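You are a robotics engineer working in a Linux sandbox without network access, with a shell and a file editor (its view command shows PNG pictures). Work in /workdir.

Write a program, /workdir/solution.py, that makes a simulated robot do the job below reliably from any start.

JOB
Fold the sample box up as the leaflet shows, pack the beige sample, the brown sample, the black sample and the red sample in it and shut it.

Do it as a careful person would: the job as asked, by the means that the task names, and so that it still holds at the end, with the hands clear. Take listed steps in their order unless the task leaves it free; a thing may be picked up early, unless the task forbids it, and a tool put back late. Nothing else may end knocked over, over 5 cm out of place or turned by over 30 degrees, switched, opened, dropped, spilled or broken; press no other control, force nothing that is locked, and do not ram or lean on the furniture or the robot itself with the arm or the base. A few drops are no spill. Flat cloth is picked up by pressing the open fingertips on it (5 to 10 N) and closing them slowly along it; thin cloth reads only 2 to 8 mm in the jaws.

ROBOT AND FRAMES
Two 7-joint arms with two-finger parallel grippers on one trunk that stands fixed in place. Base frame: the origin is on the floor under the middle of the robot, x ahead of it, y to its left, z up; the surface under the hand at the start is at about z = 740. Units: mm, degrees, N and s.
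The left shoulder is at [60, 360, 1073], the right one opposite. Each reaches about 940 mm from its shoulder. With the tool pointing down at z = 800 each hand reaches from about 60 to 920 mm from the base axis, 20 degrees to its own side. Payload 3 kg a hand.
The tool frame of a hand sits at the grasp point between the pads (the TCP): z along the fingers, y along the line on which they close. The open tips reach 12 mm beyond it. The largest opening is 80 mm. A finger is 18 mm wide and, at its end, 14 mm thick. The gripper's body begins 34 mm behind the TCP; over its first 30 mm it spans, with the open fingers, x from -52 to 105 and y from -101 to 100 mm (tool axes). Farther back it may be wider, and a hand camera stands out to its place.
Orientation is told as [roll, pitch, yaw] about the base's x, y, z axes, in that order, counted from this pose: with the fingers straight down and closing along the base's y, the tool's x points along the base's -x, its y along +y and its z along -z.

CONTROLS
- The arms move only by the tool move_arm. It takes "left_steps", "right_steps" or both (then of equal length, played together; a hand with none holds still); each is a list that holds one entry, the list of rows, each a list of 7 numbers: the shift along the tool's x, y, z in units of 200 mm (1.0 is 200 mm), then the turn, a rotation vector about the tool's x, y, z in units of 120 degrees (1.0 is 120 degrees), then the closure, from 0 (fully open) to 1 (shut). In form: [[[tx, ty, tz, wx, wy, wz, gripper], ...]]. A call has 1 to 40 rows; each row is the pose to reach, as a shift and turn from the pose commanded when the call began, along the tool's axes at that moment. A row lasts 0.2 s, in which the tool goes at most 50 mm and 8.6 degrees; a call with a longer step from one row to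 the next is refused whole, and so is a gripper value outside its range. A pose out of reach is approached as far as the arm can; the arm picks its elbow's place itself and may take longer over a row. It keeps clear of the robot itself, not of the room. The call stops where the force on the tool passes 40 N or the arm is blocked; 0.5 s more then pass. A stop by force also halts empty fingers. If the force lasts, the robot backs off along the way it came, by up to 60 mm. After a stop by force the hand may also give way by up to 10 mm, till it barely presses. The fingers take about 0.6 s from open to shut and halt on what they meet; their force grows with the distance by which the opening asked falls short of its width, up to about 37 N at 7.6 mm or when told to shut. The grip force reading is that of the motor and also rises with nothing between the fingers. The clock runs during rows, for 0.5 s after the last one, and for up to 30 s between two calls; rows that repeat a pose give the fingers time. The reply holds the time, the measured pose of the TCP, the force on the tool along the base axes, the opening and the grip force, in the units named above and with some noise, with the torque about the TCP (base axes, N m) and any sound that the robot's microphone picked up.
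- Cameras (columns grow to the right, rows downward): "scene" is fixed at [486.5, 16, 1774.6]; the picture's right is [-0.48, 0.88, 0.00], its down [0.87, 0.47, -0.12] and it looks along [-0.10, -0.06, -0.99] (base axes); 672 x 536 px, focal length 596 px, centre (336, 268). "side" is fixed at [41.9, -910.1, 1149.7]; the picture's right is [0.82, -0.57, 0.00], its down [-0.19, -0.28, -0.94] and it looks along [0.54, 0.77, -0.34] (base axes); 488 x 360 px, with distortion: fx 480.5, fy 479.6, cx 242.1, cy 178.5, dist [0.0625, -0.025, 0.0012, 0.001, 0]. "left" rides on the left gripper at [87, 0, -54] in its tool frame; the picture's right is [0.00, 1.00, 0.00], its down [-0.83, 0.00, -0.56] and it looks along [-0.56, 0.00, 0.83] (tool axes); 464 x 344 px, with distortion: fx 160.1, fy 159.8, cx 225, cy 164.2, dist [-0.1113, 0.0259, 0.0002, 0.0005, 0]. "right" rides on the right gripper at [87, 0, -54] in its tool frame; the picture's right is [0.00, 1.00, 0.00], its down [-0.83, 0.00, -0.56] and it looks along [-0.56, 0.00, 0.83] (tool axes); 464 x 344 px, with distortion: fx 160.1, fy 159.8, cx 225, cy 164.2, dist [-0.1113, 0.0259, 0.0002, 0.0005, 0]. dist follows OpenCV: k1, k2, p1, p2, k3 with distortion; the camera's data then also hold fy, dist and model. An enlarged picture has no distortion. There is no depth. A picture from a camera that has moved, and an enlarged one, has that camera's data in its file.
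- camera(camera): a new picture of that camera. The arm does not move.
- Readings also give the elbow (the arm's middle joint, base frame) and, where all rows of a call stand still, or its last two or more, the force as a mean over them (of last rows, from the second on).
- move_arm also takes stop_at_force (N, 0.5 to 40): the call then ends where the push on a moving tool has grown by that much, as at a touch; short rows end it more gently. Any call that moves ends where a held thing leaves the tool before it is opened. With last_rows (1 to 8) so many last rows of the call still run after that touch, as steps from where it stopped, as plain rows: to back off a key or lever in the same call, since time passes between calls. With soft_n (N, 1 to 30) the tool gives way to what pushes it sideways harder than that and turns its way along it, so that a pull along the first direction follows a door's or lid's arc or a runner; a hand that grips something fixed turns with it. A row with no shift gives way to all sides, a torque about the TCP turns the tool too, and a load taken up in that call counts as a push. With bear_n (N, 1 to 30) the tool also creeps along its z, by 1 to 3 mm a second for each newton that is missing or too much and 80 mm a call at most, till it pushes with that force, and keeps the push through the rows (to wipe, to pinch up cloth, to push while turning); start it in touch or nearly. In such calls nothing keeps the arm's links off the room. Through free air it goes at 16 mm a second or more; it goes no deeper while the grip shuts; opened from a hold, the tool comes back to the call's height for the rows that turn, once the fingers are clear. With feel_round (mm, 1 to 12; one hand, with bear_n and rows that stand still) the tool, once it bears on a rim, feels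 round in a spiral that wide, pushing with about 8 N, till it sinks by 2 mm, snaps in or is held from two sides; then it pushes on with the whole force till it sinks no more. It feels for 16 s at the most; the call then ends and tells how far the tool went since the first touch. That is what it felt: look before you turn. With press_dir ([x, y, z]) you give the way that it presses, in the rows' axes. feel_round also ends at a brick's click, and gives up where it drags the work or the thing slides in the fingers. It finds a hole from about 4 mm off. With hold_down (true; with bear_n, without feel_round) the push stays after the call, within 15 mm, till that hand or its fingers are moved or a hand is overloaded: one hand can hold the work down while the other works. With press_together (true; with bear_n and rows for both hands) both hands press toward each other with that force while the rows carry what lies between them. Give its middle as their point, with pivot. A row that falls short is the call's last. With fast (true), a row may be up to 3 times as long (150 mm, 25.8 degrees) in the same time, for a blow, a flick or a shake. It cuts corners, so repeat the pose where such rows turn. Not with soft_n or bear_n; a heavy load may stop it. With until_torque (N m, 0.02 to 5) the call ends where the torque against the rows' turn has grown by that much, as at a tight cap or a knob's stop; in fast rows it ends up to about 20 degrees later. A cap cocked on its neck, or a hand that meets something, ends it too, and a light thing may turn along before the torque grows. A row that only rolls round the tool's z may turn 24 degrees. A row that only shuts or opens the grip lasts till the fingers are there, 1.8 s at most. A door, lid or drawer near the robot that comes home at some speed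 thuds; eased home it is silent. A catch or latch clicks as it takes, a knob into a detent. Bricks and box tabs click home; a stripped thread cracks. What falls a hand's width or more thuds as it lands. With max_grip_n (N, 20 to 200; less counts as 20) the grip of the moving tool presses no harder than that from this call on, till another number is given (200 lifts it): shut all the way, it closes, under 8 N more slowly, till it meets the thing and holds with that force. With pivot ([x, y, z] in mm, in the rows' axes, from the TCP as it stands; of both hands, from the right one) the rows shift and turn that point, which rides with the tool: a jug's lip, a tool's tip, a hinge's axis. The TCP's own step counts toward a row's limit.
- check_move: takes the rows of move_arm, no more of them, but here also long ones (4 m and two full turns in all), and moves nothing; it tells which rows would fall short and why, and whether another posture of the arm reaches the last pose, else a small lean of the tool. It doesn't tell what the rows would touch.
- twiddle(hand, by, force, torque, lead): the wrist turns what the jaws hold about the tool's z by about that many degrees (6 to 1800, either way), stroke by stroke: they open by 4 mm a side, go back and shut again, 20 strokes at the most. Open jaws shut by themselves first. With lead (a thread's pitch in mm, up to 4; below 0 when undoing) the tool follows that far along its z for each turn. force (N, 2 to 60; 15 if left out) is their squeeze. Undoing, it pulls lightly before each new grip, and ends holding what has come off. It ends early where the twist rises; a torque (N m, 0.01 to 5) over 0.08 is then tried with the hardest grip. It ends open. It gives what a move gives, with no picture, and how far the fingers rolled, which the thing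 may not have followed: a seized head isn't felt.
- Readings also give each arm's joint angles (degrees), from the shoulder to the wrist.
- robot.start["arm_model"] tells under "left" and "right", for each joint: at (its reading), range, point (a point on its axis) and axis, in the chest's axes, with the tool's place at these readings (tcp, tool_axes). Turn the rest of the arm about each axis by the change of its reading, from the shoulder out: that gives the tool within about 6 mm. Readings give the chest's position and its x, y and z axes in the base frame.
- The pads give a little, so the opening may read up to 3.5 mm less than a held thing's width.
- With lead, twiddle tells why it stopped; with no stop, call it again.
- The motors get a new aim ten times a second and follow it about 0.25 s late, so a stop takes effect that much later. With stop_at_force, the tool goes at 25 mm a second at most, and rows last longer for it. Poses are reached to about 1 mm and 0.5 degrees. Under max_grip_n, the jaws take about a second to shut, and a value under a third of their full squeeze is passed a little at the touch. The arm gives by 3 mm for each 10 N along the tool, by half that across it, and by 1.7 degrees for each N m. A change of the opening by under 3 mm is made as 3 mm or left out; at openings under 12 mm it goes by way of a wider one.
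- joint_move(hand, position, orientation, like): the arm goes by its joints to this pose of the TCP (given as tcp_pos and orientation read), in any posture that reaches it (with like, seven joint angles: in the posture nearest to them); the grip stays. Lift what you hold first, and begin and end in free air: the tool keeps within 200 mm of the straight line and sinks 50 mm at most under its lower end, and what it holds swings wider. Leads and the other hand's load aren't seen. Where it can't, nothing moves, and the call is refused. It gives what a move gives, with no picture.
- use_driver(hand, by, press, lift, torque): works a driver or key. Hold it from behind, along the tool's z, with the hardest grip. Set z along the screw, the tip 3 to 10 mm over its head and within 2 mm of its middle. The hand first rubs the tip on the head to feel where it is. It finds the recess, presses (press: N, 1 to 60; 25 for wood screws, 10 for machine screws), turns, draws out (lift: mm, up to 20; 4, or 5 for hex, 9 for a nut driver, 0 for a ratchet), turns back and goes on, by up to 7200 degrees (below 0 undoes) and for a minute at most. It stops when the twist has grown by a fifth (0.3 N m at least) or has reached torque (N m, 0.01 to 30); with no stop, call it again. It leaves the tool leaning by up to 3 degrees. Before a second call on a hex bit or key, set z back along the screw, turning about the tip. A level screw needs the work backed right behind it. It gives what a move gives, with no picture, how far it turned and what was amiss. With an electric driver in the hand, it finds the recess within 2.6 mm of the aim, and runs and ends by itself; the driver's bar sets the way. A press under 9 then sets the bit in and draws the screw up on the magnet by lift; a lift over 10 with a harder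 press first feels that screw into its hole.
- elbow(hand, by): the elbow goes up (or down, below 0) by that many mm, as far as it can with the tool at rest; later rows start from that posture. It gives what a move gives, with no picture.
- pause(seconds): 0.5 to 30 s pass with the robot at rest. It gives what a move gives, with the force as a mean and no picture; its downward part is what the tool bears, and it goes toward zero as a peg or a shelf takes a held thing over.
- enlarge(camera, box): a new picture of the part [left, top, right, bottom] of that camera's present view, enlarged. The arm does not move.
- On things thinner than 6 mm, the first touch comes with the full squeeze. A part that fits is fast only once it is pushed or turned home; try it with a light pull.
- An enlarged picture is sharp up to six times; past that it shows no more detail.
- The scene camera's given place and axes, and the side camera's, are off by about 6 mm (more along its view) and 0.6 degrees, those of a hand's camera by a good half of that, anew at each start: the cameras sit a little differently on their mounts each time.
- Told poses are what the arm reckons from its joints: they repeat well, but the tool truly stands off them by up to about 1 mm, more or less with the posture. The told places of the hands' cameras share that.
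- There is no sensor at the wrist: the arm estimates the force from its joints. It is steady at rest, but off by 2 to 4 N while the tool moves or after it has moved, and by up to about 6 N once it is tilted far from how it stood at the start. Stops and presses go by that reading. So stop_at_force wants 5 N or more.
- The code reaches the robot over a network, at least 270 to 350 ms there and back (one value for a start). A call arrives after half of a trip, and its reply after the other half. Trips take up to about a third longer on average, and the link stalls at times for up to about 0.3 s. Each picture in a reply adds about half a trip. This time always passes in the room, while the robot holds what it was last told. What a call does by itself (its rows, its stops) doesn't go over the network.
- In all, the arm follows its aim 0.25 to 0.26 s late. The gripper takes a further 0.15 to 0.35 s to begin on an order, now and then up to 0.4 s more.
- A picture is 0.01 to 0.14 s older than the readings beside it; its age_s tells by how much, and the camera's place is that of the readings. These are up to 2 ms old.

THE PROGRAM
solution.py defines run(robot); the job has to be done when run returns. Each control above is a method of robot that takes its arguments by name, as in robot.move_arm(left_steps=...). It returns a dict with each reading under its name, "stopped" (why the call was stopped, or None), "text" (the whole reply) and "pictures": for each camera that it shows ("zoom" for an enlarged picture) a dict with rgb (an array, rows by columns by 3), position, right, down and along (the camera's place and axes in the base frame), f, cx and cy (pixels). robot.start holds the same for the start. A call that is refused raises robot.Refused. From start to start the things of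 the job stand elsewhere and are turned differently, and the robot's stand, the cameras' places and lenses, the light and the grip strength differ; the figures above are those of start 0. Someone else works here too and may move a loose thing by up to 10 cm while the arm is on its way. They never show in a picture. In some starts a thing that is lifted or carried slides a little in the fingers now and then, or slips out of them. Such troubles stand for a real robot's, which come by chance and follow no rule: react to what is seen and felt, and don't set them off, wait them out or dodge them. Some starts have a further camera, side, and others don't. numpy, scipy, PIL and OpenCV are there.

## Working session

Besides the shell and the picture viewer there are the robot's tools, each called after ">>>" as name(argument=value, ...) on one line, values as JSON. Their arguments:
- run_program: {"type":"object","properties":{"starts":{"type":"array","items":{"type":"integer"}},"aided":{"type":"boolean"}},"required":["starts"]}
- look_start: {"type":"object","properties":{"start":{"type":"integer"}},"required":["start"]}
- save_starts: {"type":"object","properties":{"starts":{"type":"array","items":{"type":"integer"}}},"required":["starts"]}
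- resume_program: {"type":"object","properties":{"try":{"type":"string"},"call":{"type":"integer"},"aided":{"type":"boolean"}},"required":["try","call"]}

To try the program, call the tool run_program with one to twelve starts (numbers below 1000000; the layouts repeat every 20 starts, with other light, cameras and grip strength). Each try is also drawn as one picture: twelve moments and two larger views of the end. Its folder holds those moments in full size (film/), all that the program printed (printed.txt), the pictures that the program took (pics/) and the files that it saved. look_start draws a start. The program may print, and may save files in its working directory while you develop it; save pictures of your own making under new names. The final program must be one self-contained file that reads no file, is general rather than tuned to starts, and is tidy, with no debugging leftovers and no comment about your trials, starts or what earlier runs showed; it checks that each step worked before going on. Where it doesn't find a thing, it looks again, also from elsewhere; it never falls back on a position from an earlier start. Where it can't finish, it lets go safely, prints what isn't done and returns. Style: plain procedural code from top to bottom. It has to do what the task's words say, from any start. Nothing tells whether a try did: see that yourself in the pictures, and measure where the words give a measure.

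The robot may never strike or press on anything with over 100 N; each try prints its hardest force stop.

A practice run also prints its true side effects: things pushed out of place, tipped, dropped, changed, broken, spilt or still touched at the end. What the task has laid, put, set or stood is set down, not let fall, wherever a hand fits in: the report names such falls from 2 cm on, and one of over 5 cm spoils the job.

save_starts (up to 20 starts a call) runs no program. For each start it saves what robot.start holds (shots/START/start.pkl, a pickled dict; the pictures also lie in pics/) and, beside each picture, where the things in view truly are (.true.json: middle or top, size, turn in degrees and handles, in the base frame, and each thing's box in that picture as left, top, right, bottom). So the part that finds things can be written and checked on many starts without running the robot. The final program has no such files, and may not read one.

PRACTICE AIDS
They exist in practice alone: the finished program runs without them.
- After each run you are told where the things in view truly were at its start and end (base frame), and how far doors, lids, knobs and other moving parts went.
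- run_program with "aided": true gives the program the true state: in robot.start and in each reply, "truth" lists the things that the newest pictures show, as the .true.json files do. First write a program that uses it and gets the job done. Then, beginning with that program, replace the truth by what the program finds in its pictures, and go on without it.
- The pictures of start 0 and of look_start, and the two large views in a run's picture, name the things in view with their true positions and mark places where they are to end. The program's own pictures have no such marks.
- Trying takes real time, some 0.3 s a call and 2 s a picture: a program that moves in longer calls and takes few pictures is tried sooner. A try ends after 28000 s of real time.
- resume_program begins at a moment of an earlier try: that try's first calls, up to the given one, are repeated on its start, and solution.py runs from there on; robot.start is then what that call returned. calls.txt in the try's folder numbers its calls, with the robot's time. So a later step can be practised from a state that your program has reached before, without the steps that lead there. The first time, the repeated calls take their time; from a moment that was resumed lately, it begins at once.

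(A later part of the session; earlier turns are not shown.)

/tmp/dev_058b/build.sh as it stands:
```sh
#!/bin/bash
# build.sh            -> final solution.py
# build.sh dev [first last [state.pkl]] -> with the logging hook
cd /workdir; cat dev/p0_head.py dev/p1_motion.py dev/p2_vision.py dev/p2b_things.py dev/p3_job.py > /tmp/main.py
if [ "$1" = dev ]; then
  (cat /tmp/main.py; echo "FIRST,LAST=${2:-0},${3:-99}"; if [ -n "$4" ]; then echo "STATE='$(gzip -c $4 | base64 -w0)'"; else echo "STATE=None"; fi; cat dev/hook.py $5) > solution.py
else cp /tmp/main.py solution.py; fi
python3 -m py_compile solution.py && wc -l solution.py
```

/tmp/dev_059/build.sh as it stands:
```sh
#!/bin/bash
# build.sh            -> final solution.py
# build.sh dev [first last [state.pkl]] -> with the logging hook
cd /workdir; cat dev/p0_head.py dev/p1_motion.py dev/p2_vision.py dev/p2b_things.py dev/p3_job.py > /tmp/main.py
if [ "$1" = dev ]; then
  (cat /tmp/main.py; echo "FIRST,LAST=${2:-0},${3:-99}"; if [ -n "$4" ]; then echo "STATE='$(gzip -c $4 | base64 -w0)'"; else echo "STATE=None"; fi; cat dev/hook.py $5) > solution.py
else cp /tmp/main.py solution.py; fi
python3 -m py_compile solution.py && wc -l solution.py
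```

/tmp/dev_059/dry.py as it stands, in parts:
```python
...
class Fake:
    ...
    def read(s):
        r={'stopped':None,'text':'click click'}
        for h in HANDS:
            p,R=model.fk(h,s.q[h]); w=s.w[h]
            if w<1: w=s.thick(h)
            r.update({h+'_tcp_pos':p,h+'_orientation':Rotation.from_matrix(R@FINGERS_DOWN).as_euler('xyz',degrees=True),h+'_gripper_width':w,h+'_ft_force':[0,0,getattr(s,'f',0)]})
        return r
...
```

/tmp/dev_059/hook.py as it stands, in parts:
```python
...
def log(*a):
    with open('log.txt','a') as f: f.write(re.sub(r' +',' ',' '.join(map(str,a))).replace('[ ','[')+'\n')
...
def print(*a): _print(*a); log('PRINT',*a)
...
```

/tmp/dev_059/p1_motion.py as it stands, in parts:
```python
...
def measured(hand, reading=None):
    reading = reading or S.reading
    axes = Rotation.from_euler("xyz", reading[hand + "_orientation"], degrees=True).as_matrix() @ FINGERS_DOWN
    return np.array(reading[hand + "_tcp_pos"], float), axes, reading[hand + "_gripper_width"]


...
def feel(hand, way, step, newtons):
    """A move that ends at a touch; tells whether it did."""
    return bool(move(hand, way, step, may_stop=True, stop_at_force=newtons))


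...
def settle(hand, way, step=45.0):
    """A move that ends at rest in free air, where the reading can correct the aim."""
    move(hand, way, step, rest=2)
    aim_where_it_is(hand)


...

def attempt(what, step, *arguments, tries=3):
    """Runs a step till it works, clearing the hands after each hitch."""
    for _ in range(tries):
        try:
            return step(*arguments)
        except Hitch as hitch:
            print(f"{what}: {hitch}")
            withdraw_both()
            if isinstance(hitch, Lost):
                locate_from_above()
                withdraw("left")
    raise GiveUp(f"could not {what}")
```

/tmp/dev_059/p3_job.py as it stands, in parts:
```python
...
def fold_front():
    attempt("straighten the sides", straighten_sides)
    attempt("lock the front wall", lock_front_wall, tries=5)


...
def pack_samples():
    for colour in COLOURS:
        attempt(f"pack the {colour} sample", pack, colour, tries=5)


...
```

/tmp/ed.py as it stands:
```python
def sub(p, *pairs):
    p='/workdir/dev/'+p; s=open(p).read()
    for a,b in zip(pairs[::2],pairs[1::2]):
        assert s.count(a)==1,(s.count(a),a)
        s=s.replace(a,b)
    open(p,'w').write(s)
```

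```bash
cd /workdir; cat dev/hook.py
```

```text
# ======== development hook (not part of the final program)
import pickle,sys,gzip,base64,traceback,re
np.set_printoptions(precision=1,suppress=True,linewidth=250)
D=SimpleNamespace(n=0,truth={},things=[],views=0,last=None,saw=set())
NM={'side+':'left side','side-':'right side','front ear+':'left front ear','front ear-':'right front ear','back ear+':'left back ear','back ear-':'right back ear','front wall':'front wall','wall top':'wall top','inner wall':'inner wall','back wall':'back wall','lid':'lid','flap':'lid flap','wing+':'left lid wing','wing-':'right lid wing'}
SH={'side+':'sF','side-':'sN','front ear+':'efF','front ear-':'efN','back ear+':'ebF','back ear-':'ebN','front wall':'fw','wall top':'top','inner wall':'in','back wall':'bw','lid':'lid','flap':'flap','wing+':'wF','wing-':'wN'}
def log(*a):
    with open('log.txt','a') as f: f.write(re.sub(r' +',' ',' '.join(map(str,a))).replace('[ ','[')+'\n')
_print=print
def print(*a): _print(*a); log('PRINT',*a)
def tb(k): return D.truth.get('sample box '+NM[k],{}).get('now')
def truebox():
    b=D.truth.get('sample box')
    if b is None: return None
    fr=np.array([*b['centre'][:2],wrap(b['yaw']-180)]); A=[(0,0)]; B=[b['centre'][:2]]
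    flat=lambda *ks: all(abs(tb(k) or 0)<1 for k in ks)
    P={'side+':(86.6,0),'side-':(-86.6,0),'front wall':(0,81.6),'back wall':(0,-81.6)}
    if flat('back wall'): P['lid']=(0,-128.6)
    if flat('back wall','lid'): P['flap']=(0,-281.7)
    if flat('front wall'): P['wall top']=(0,128.5)
    for k,p in P.items():
        t=D.truth.get('sample box '+NM[k])
        if t and t['name'] in D.saw: A.append(p); B.append(t['pivot'][:2])
    if len(A)<4 or 'sample box' not in D.saw: return fr
    A,B=np.array(A,float),np.array(B,float); a,b=A-A.mean(0),B-B.mean(0); th=np.degrees(np.arctan2((a[:,0]*b[:,1]-a[:,1]*b[:,0]).sum(),(a*b).sum()))
    return np.r_[B.mean(0)-turn(UP,th)[:2,:2]@A.mean(0),th]
class Proxy:
    def __init__(s,r): s.r=r; s.start=r.start; s.Refused=r.Refused; s.note(r.start)
    def note(s,r):
        if r.get('truth'):
            D.things=r['truth']; D.saw={t['name'] for t in D.things}
            for t in r['truth']: D.truth[t['name']]=t
    def __getattr__(s,name):
        def call(**kw):
            st=[f for f in traceback.extract_stack()[:-1] if f.name not in('move','play','move_both','feel','settle','set_opening','look','swing','wait','<lambda>','lower','carry','push_through')][-1]
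            try: r=getattr(s.r,name)(**kw)
            except s.Refused as e: log('REFUSED',name,st.name,e); raise
            D.n+=1; s.note(r)
            if name=='camera': D.last=r['pictures'][kw['camera']]; return r
            hs=[h for h in HANDS if h+'_steps' in kw or kw.get('hand')==h]
            o=f"[{D.n}] {st.name}:{st.lineno}{'' if name=='move_arm' else ' '+name[:5]} {r.get('clock')}"; Rz=turn(UP,S.box[2])
            for h in hs:
                p,R,w=measured(h,r); o+=f" {h[0].upper()}{within(p+12*R[:,2],S.box)} F{np.round(np.array(r[h+'_ft_force'])@Rz).astype(int)} w{w}"
                if name=='joint_move': o+=f" q{np.round(r[h+'_joint angles']).astype(int)}"
            for h in HANDS:
                if h not in hs and (h in S.holds or not hs): o+=f" {h[0]}F{np.round(np.array(r[h+'_ft_force'])@Rz).astype(int)}"
            A={k:tb(k) for k in NM if tb(k) is not None}; old=getattr(D,'A',{})
            o+=' | '+' '.join(f'{SH[k]}={v:.0f}' for k,v in A.items() if abs(v-old.get(k,0))>1.5); D.A={k:v if abs(v-old.get(k,0))>1.5 else old.get(k,0) for k,v in A.items()}
            t=truebox()
            if t is not None and 'sample box' in D.saw and np.abs(t-S.box).max()>1.5: o+=f' box{t-S.box}'
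            extra=[l for l in r['text'].split('\n') if not l.startswith(('clock','left_','right_','chest','left joints','right joints','stops so far')) and l!=r['stopped'] and 'its own' not in l]
            sp=re.sub(r'stopped in row |the force on the tool |; the comm.*|\(the read.*?\)','',r['stopped'] or '').replace('changed by as much as was asked','touch')
            log(o,('| '+sp) if sp else '',*extra)
            with open('joints.txt','a') as f: f.write(' '.join(map(str,[D.n]+[v for h in HANDS for k in ('_tcp_pos','_orientation','_joint angles','_elbow') for v in r[h+k]]))+'\n')
            return r
        return call
_look,_locate,_see,_fit=look,locate,see_samples,fit_box
def look(hand):
    v=_look(hand)
    with open('views.pkl','ab') as f: pickle.dump(dict(n=D.n,hand=hand,picture=D.last,reading={k:x for k,x in S.reading.items() if k not in('pictures','truth','text')},box=S.box.copy(),bends=dict(S.bends),springy=set(S.springy),error=dict(S.camera_error),tint=getattr(S,'tint',None),things=D.things,true=truebox(),true_bends={k:tb(k) for k in NM},by=traceback.extract_stack()[-3].name),f)
    return v
def fit_box(*a,**k):
    f=_fit(*a,**k); D.fits.append(f); return f
D.fits=[]
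def locate(hand):
    D.fits=[]
    try: return _locate(hand)
    finally:
        t=truebox(); log(f'[{D.n}] LOC {hand[0]} {S.box} err',None if t is None else S.box-t,*[f'hits {f.hits} {f.share:.2f}' for f in D.fits])
_lb,_so=likeliest_bend,still_out
def likeliest_bend(v,n,a):
    r=_lb(v,n,a); log(f'BEND {n} {r} true {tb(n)}'); return r
def still_out(v,n,*a):
    r=_so(v,n,*a)
    if r: log(f'OUT {n} true {tb(n)}')
    return r
def see_samples(*a):
    r=_see(*a); T=[t for t in D.things if t['name']=='sample']; o=[]
    for c in sorted(r):
        f=S.samples[c]; t=min(T,key=lambda t:np.linalg.norm(t['centre'][:2]-f[:2])) if T else None
        o.append(f'{c}{np.round(f).astype(int)}'+(f" e{np.r_[f[:2]-t['centre'][:2],wrap(f[2]-t['yaw'],-90,180)]}" if t and np.linalg.norm(t['centre'][:2]-f[:2])<40 else ''))
    log(f'[{D.n}] SEE',*o); return r
def staged(i,step):
    def go():
        log(f'==== stage {i} call {D.n}'); pickle.dump({k:v for k,v in vars(S).items() if k not in('robot','reading')},open(f'state{i}.pkl','wb'))
        if FIRST<=i<=LAST: step()
        if i==0 and FIRST==0: log('work',S.work,'cam',*[np.array2string(S.camera_error[h],precision=2) for h in HANDS])
        if i==LAST: raise StopIteration
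    return go
STEPS=[(n,staged(i,s)) for i,(n,s) in enumerate(STEPS)]
_begin,_run=begin,run
def begin(robot):
    _begin(robot)
    if STATE: vars(S).update(pickle.loads(gzip.decompress(base64.b64decode(STATE))))
    for h,sp in S.holds.items(): S.holds[h]=[o for o in (ON_FRONT,ON_BACK,ON_LID,ON_LID_END) if o.point[1]==(sp.y if hasattr(sp,'y') else sp.point[1])][0]
def run(robot):
    try: _run(Proxy(robot))
    except StopIteration: pickle.dump({k:v for k,v in vars(S).items() if k not in('robot','reading')},open(f'state{LAST+1}.pkl','wb')); log(f'==== stage {LAST+1} call {D.n}')
    except Exception: log(traceback.format_exc()); raise
```

```bash
cd /workdir; ls runs | tail -14; awk '/==== stage 4/,/==== stage 5/' runs/059_start31/log.txt | cut -c1-220 | head -70
```

```text
058_start38
058_start39
059_start21
059_start23
059_start24
059_start25
059_start27
059_start29
059_start30
059_start31
059_start32
059_start34
059_start36
059_start37
==== stage 4 call 217
[218] withdraw:268 420.3 L[56. 77.7 112.7] F[-1 2 0] w32.5 rF[0 0 28] | sN=90 
[219] withdraw:273 422.3 L[23.9 292.5 130.3] F[1 1 0] w32.5 rF[-1 -2 28] | 
[220] withdraw:268 423.5 R[-7.6 -102.8 33.5] F[1 2 1] w80.1 | 
[221] withdraw:273 426.3 R[11.2 -397.2 131.1] F[0 2 3] w80.1 | 
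[222] hold_down:962 joint 429.4 R[20.6 -267.8 80. ] F[0 2 2] w80.1 q[-83 54 73 147 -65 39 -48] | 
[223] hold_down:962 431.4 R[20.5 -267.9 80.1] F[0 2 2] w0.0 | 
[224] LOC r [450.8 -22.3 0.9] err [0.1 0.3 -0.1] hits 120 0.93
[225] hold_down:964 433.5 R[19.4 -268.5 9.1] F[-1 2 1] w0.0 | 
[226] hold_down:966 435.3 R[19.9 -268.4 5. ] F[-8 -2 27] w0.0 | 
[227] press_down:258 436.9 R[19.9 -268.3 5. ] F[-7 -2 28] w0.0 | 
[228] press_down:258 438.6 R[19.9 -268.4 5. ] F[-1 4 28] w0.0 | 
[229] inspect:978 joint 441.4 L[-0.2 -110. 150. ] F[1 2 0] w32.5 q[-12 56 72 110 -61 56 -4] rF[0 4 28] | 
[230] inspect:978 443.0 L[0.1 -109.8 150.4] F[1 2 0] w0.0 rF[-1 4 28] | 
[231] LOC l [450.9 -24.7 1.2] err [0.1 -2.3 0.1] hits 101 0.83
[232] crease:1016 joint 445.1 L[-141.7 -215.8 99.7] F[1 0 1] w0.0 q[9 63 67 105 -69 56 15] rF[-1 3 28] | box[-0.1 2.3 -0.1] 
[233] touch_table:988 447.1 L[-141.3 -216.3 4.8] F[1 1 0] w0.0 rF[-1 4 28] | box[-0.1 2.3 -0.1] 
[234] touch_table:990 450.1 L[-141.1 -215.6 -2.6] F[0 1 0] w0.0 rF[-1 4 28] | box[-0.1 2.3 -0.1] 
[235] crease:1021 453.1 L[-116.8 -215.4 24.4] F[0 1 0] w0.0 rF[-1 4 28] | box[-0.1 2.3 -0.1] 
[236] crease:1023 455.3 L[-138.7 -216. 3.1] F[1 1 0] w0.0 rF[-1 4 28] | box[-0.1 2.3 -0.1] 
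[237] crease:1026 457.6 L[-130. -215.6 10.8] F[0 1 0] w0.0 rF[2 4 27] | box[2.4 2.1 -0.4] | 7 (left hand): touch
PRINT fold the near wing: the finger did not get under the panel
[238] withdraw:268 458.8 L[-130.4 -210.6 50.4] F[0 2 0] w0.0 rF[2 3 27] | box[2.4 2.1 -0.4] 
[239] withdraw:273 463.2 L[24.2 292.1 129.3] F[0 0 1] w0.0 rF[2 3 28] | box[2.3 2.1 -0.4] 
[240] withdraw:268 464.4 R[16.6 -278.8 33. ] F[0 2 0] w0.0 | box[2. 1.1 -0.6] 
[241] withdraw:273 466.4 R[10.5 -392.5 131.3] F[0 2 0] w0.0 | box[1.8 1. -0.6] 
[242] hold_down:962 joint 468.2 R[20.5 -267.9 79.5] F[-1 2 1] w0.0 q[-84 54 73 147 -65 39 -47] | box[2. 1.1 -0.6] 
[243] LOC r [453.2 -23. 0.4] err [0.3 0.5 -0.2] hits 83 1.00
[244] hold_down:964 470.3 R[19.7 -268.1 9.9] F[-1 2 0] w0.0 | 
[245] hold_down:966 472.1 R[19.7 -268. 4.8] F[-7 0 30] w0.0 | 
[246] press_down:258 473.7 R[19.7 -268. 4.8] F[-6 0 27] w0.0 | 
[247] press_down:258 475.3 R[19.8 -268. 4.8] F[-2 1 29] w0.0 | 
[248] inspect:978 joint 479.2 L[0.2 -109.3 149.7] F[1 3 0] w0.0 q[-11 54 70 110 -59 55 -5] rF[-2 1 29] | 
[249] LOC l [452.6 -26. 0.7] err [-0.2 -2.3 0.1] hits 60 0.73 hits 60 0.73
[250] crease:1016 joint 481.4 L[-141.9 -215.7 99.3] F[1 2 1] w0.0 q[9 64 68 104 -69 56 14] rF[-1 3 28] | box[0.2 2.3 -0.1] 
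[251] touch_table:988 483.4 L[-140.5 -216.6 4.6] F[1 1 1] w0.0 rF[-2 2 29] | box[0.2 2.3 -0.1] 
[252] touch_table:990 486.4 L[-141.6 -215.4 -2.3] F[1 1 0] w0.0 rF[-2 2 29] | box[0.2 2.3 -0.1] 
[253] crease:1021 489.4 L[-116.8 -215.4 24.6] F[0 3 2] w0.0 rF[-2 2 29] | box[0.2 2.3 -0.1] 
[254] crease:1023 491.6 L[-138.2 -215.7 3. ] F[1 1 -1] w0.0 rF[-2 2 29] | box[0.2 2.3 -0.1] 
[255] crease:1026 493.8 L[-121.2 -216. 16. ] F[1 1 0] w0.0 rF[0 2 29] | box[1.8 2.5 -0.2] 
[256] crease:1028 495.8 L[-101.8 -216.1 29.1] F[0 1 1] w0.0 rF[0 1 29] | box[1.8 2.5 -0.2] 
[257] crease:1029 498.0 L[-69.2 -215.6 13.3] F[0 1 1] w0.0 rF[0 2 29] | box[1.8 2.5 -0.2] 
[258] crease:1030 pause 504.8 lF[0 2 1] rF[0 1 29] | box[1.8 2.5 -0.2] 
[259] crease:1032 507.6 L[-117.9 -215.1 99.8] F[2 2 -1] w0.0 rF[0 1 29] | box[1.8 2.5 -0.2] 
[260] inspect:978 joint 509.2 L[-0.5 -109.8 150.1] F[0 1 1] w0.0 q[-11 56 71 110 -60 56 -4] rF[-1 0 29] | box[1.8 2.5 -0.2] 
[261] LOC l [454.1 -25.7 0.4] err [-0.2 -2.2 -0.1] hits 60 0.75 hits 60 0.75
OUT wing- true 1.2
PRINT fold the near wing: the finger missed the panel
[262] withdraw:273 512.6 L[16.5 294.4 151. ] F[0 1 0] w0.0 rF[-1 0 29] | box[-0.1 2.2 0.2] 
[263] withdraw:268 513.9 R[16.7 -277.5 33. ] F[0 1 0] w0.0 | 
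[264] withdraw:273 515.9 R[13.3 -390.6 131. ] F[1 2 0] w0.0 | 
[265] hold_down:962 joint 518.4 R[19.5 -268.8 80.4] F[0 0 -1] w0.0 q[-84 54 74 147 -66 39 -47] | 
[266] LOC r [453.8 -23.8 0.1] err [0.2 0.5 -0.3] hits 85 1.00
[267] hold_down:964 521.2 R[20.7 -267.2 8.8] F[-1 1 1] w0.0 | 
[268] hold_down:966 523.0 R[20.6 -267.3 5.1] F[-5 0 27] w0.0 | 
[269] press_down:258 524.6 R[20.7 -267.3 5.1] F[-5 1 27] w0.0 | 
[270] press_down:258 526.2 R[20.6 -267.3 5.1] F[-3 0 30] w0.0 | 
[271] inspect:978 joint 529.4 L[0.7 -110.1 149.9] F[0 1 1] w0.0 q[-10 52 68 110 -55 53 -7] rF[-2 0 27] | 
[272] LOC l [453.6 -26.9 0.5] err [-0.1 -2.6 0.1] hits 61 0.75 hits 61 0.75
[273] crease:1016 joint 531.6 L[-141. -215.6 100.1] F[0 1 1] w0.0 q[9 63 68 104 -69 56 15] rF[-1 2 26] | box[0.1 2.6 -0.1] 
[274] touch_table:988 533.6 L[-141.5 -216.5 3.4] F[1 1 1] w0.0 rF[-2 0 27] | box[0.1 2.6 -0.1] 
[275] touch_table:990 536.2 L[-141.5 -215.8 -2.4] F[1 0 0] w0.0 rF[-2 0 27] | box[0.1 2.6 -0.1] 
[276] crease:1021 539.2 L[-123.4 -215.8 25.7] F[-12 6 5] w0.0 rF[2 -1 27] | wN=40 box[1.8 2.4 -0.2] 
[277] crease:1023 541.4 L[-138.5 -215.8 3.6] F[1 1 1] w0.0 rF[1 -1 28] | wN=16 box[2. 2.4 -0.2] 
[278] crease:1026 543.6 L[-125.3 -216.6 16.2] F[-5 1 1] w0.0 rF[2 -1 27] | wN=36 box[2. 2.4 -0.2] 
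[279] crease:1028 545.6 L[-104.9 -216.6 30.9] F[-5 2 3] w0.0 rF[2 -2 28] | wN=75 box[2. 2.4 -0.2] 
[280] crease:1029 547.8 L[-68.4 -216.7 16.3] F[1 -1 6] w0.0 rF[2 -1 28] | wN=154 box[2. 2.4 -0.2] 
[281] crease:1030 pause 554.6 lF[1 -1 5] rF[1 -1 28] | box[2. 2.6 -0.2] 
[282] crease:1032 557.4 L[-117.5 -215.6 100.8] F[0 1 -1] w0.0 rF[2 -1 28] | wN=91 box[2. 2.6 -0.2] 
[283] inspect:978 joint 559.1 L[0.6 -109.3 149.6] F[1 1 1] w0.0 q[-11 56 71 109 -60 56 -4] rF[1 0 28] | box[2. 2.6 -0.2] 
```

```bash
cd /workdir; for d in runs/059_start*; do echo $d; grep -h "touch_table" $d/log.txt | grep -v " F\[.*xxx" | awk '{print}' | grep -E "touch|limit|:3[01][0-9] " | cut -c1-110 | grep -E "touch_table:31[0-9]" | head -0; done; grep -n "def touch_table" -A12 solution.py | head -14; grep -h "touch_table" runs/059_start31/log.txt | cut -c1-150
```

```text
runs/059_start21
runs/059_start23
runs/059_start24
runs/059_start25
runs/059_start27
runs/059_start29
runs/059_start30
runs/059_start31
runs/059_start32
runs/059_start34
runs/059_start36
runs/059_start37
985:def touch_table(hand, pose_at):
986-    """The height at which the fingertips meet the table, felt for along pose_at(height); beyond the
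987-    table's edge, the height at which they would."""
988-    settle(hand, [pose_at(height) for height in (70, 10, 4)])
989-    for _ in range(3):
990-        if not feel(hand, pose_at(-2.5), 0.7, 5):
991-            break
992-        touch = (measured(hand)[0] - pose_at(0)[0])[2]
993-        if touch < 2:
994-            return touch
995-    return 1.2
996-
997-
[107] touch_table:988 179.3 R[154.7 -54.8 4. ] F[0 3 0] w0.0 lF[-1 0 30] | box[1.9 0.2 -0.1] 
[108] touch_table:990 181.9 R[153.9 -55.9 0.8] F[-1 2 0] w0.0 lF[-1 0 29] | box[1.9 0.2 -0.1] | 9 (right hand): touch
[120] touch_table:988 214.4 R[-153.8 -55.7 3.5] F[0 1 1] w0.0 lF[-2 1 28] | 
[121] touch_table:990 217.0 R[-154.8 -54.8 -2.6] F[-1 1 1] w0.0 lF[-2 1 27] | 
[191] touch_table:988 355.9 L[44. 204.4 3.7] F[1 2 1] w0.0 rF[0 1 28] | box[-0.3 1.5 0.1] 
[192] touch_table:990 358.2 L[44.8 204.7 1.3] F[2 2 1] w0.0 rF[0 1 28] | box[-0.3 1.5 0.1] | 8 (left hand): touch
[233] touch_table:988 447.1 L[-141.3 -216.3 4.8] F[1 1 0] w0.0 rF[-1 4 28] | box[-0.1 2.3 -0.1] 
[234] touch_table:990 450.1 L[-141.1 -215.6 -2.6] F[0 1 0] w0.0 rF[-1 4 28] | box[-0.1 2.3 -0.1] 
[251] touch_table:988 483.4 L[-140.5 -216.6 4.6] F[1 1 1] w0.0 rF[-2 2 29] | box[0.2 2.3 -0.1] 
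[252] touch_table:990 486.4 L[-141.6 -215.4 -2.3] F[1 1 0] w0.0 rF[-2 2 29] | box[0.2 2.3 -0.1] 
[274] touch_table:988 533.6 L[-141.5 -216.5 3.4] F[1 1 1] w0.0 rF[-2 0 27] | box[0.1 2.6 -0.1] 
[275] touch_table:990 536.2 L[-141.5 -215.8 -2.4] F[1 0 0] w0.0 rF[-2 0 27] | box[0.1 2.6 -0.1] 
[297] touch_table:988 582.3 R[141.3 -240.1 4. ] F[1 1 2] w0.0 lF[0 4 28] | 
[298] touch_table:990 584.9 R[141.2 -240.3 1.2] F[-1 1 3] w0.0 lF[0 4 27] | | 9 (right hand): touch
[310] touch_table:988 614.1 R[49.7 -340.6 4.4] F[1 2 2] w0.0 lF[-2 2 28] | 
[311] touch_table:990 616.5 R[49.8 -340.5 0.8] F[0 1 4] w0.0 lF[-2 2 28] | | 8 (right hand): touch
```

```bash
cd /workdir; cat > /tmp/touch.py <<'E'
import re,glob,numpy as np,collections
T=collections.defaultdict(list)
for d in sorted(glob.glob('runs/05[789]_start*')):
    for l in open(d+'/log.txt'):
        m=re.match(r'\[\d+\] touch_table:\d+ [\d.]+ ([LR])\[(\S+) (\S+) (\S+?) ?\]',l)
        if m:
            h=m[1]; x,y,z=map(float,m.groups()[1:])
            if z>3 and 'touch' not in l.split('|',1)[1]: continue
            key=(h,'near' if x<-100 else 'far' if x>100 else 'mid', 'wing' if -260<y<-200 else 'side' if abs(y+55)<9 else 'flap' if y<0 else 'front')
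            T[key].append((z,d[5:]))
for k,v in T.items():
    z=np.array([a for a,_ in v]); print(k,len(z),'miss',[d for a,d in v if a<-1.5]); print('   ',np.sort(z[z>-1.5]))
E
python3 /tmp/touch.py; grep -h "PRINT" runs/05[789]_start*/log.txt | sort | uniq -c | sort -rn
```

```text
('R', 'far', 'side') 34 miss []
    [0.2 0.5 0.6 0.6 0.6 0.7 0.7 0.8 0.9 1.  1.  1.  1.1 1.1 1.1 1.2 1.2 1.2
 1.2 1.2 1.2 1.3 1.3 1.3 1.4 1.4 1.4 1.5 1.5 1.6 1.8 1.9 1.9 1.9]
('R', 'near', 'side') 35 miss ['057_start11', '057_start5', '058_start22', '058_start39', '059_start25', '059_start31', '059_start34']
    [0.4 0.8 0.8 0.8 0.9 0.9 1.  1.  1.  1.  1.1 1.1 1.1 1.1 1.1 1.1 1.2 1.2
 1.3 1.3 1.3 1.3 1.3 1.4 1.4 1.5 1.7 2.5]
('L', 'mid', 'front') 36 miss []
    [0.9 1.1 1.1 1.1 1.1 1.1 1.2 1.2 1.2 1.2 1.2 1.2 1.2 1.2 1.3 1.3 1.3 1.3
 1.3 1.3 1.4 1.4 1.4 1.4 1.4 1.4 1.4 1.4 1.4 1.5 1.5 1.5 1.6 1.6 1.6 1.7]
('L', 'near', 'wing') 39 miss ['058_start39', '059_start31', '059_start31', '059_start31']
    [0.8 1.2 1.2 1.2 1.3 1.4 1.4 1.4 1.4 1.5 1.5 1.5 1.5 1.6 1.6 1.6 1.6 1.7
 1.7 1.7 1.7 1.7 1.8 1.8 1.8 1.8 1.8 1.8 1.9 2.  2.  2.  2.1 2.1 2.2]
('R', 'far', 'wing') 49 miss []
    [0.7 0.7 1.1 1.1 1.1 1.2 1.3 1.3 1.4 1.4 1.5 1.5 1.6 1.6 1.6 1.6 1.6 1.6
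 1.7 1.7 1.7 1.7 1.8 1.8 1.8 1.8 1.9 1.9 2.  2.  2.  2.  2.  2.  2.1 2.1
 2.1 2.1 2.1 2.2 2.2 2.2 2.2 2.3 2.3 2.3 2.4 2.6 3. ]
('R', 'mid', 'flap') 33 miss []
    [0.4 0.6 0.7 0.8 0.8 0.8 0.9 0.9 0.9 0.9 1.  1.  1.1 1.1 1.1 1.1 1.1 1.1
 1.2 1.3 1.3 1.3 1.4 1.4 1.4 1.4 1.4 1.4 1.4 1.5 1.6 1.6 1.7]
     30 PRINT The box is folded, packed and shut.
      5 PRINT pack the beige sample: the left hand does not reach
      5 PRINT lock the front wall: the tabs were not heard to click
      4 PRINT pack the brown sample: the sample slipped out of the fingers
      2 PRINT pack the black sample: the sample slipped out of the fingers
      2 PRINT Stopped: could not shut the lid. Not done: shutting the lid.
      1 PRINT slide the blank to its place: the blank does not follow the fingers
      1 PRINT shut the lid: stopped in row 14 (right hand): the force on the tool passed its limit at 48 N (the readings are from after the stop); the commanded pose is now the measured one
      1 PRINT shut the lid: stopped in row 13 (right hand): the force on the tool passed its limit at 46 N (the readings are from after the stop); the commanded pose is now the measured one
      1 PRINT shut the lid: stopped in row 13 (right hand): the force on the tool passed its limit at 45 N (the readings are from after the stop); the commanded pose is now the measured one
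      1 PRINT shut the lid: stopped in row 12 (left hand): the force on the tool passed its limit at 40 N (the readings are from after the stop); the commanded pose is now the measured one
      1 PRINT shut the lid: stopped in row 11 (left hand): the force on the tool passed its limit at 40 N (the readings are from after the stop); the commanded pose is now the measured one
      1 PRINT shut the lid: stopped in row 10 (left hand): the force on the tool passed its limit at 40 N (the readings are from after the stop); the commanded pose is now the measured one
      1 PRINT pack the red sample: the sample slipped out of the fingers
      1 PRINT pack the brown sample: the box was not seen clearly
      1 PRINT pack the beige sample: the sample slipped out of the fingers
      1 PRINT move the red sample aside: the sample slipped out of the fingers
      1 PRINT move the black sample aside: the sample slipped out of the fingers
      1 PRINT lock the front wall: the front wall is 18 mm thick between the fingers
      1 PRINT lock the front wall: the front wall is 17 mm thick between the fingers
      1 PRINT lock the front wall: the front wall is 13 mm thick between the fingers
      1 PRINT lock the front wall: stopped in row 5 (left hand): the force on the tool passed its limit at 40 N (the readings are from after the stop); the commanded pose is now the measured one
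      1 PRINT lock the front wall: stopped in row 3 (left hand): the force on the tool passed its limit at 40 N (the readings are from after the stop); the commanded pose is now the measured one
      1 PRINT fold the near wing: the finger missed the panel
      1 PRINT fold the near wing: the finger did not get under the panel
      1 PRINT fold a side up: stopped in row 4 (right hand): the force on the tool passed its limit at 40 N (the readings are from after the stop); the commanded pose is now the measured one
      1 PRINT Stopped: could not pack the beige sample. Not done: packing the samples, shutting the lid.
      1 PRINT Stopped: could not lock the front wall. Not done: locking the front wall, folding the wings and the flap, raising the back wall, packing the samples, shutting the lid.
```

```bash
cd /workdir; cat > /tmp/e.py <<'E'
exec(open('/tmp/ed.py').read())
sub('p3_job.py','''    settle(hand, [pose_at(height) for height in (70, 10, 4)])
    for _ in range(3):
        if not feel(hand, pose_at(-2.5), 0.7, 5):
            break
        touch = (measured(hand)[0] - pose_at(0)[0])[2]
        if touch < 2:
            return touch
    return 1.2
''','''    expected = 0.4 + 10 * np.linalg.norm(pose_at(0)[1][:2, 2])
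    settle(hand, [pose_at(height) for height in (70, 10, 4)])
    for _ in range(3):
        if not feel(hand, pose_at(-2.5), 0.7, 5):
            break
        touch = (measured(hand)[0] - pose_at(0)[0])[2]
        if touch < expected + 0.6:
            return touch
    return expected
''','def attempt(what, step, *arguments, tries=3):' if False else '''    attempt("lock the front wall", lock_front_wall, tries=5)''','''    attempt("lock the front wall", lock_front_wall)''',
'''pack, colour, tries=5)''','''pack, colour)''')
sub('p1_motion.py','def attempt(what, step, *arguments, tries=3):','def attempt(what, step, *arguments):','    for _ in range(tries):','    for _ in range(5):')
E
cat /tmp/ed.py; python3 /tmp/e.py; dev/build.sh; ls start0/pics; ls pics | head; ls /tmp/*.png | head -50
```

```text
def sub(p, *pairs):
    p='/workdir/dev/'+p; s=open(p).read()
    for a,b in zip(pairs[::2],pairs[1::2]):
        assert s.count(a)==1,(s.count(a),a)
        s=s.replace(a,b)
    open(p,'w').write(s)
1395 solution.py
000_left.json
000_left.png
000_right.json
000_right.png
000_scene.json
000_scene.png
000_side.json
000_side.png
/tmp/blank.png
/tmp/g.png
/tmp/leaf.png
/tmp/m0.png
/tmp/m1.png
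/tmp/s.png
/tmp/tops.png
/tmp/v.png
```

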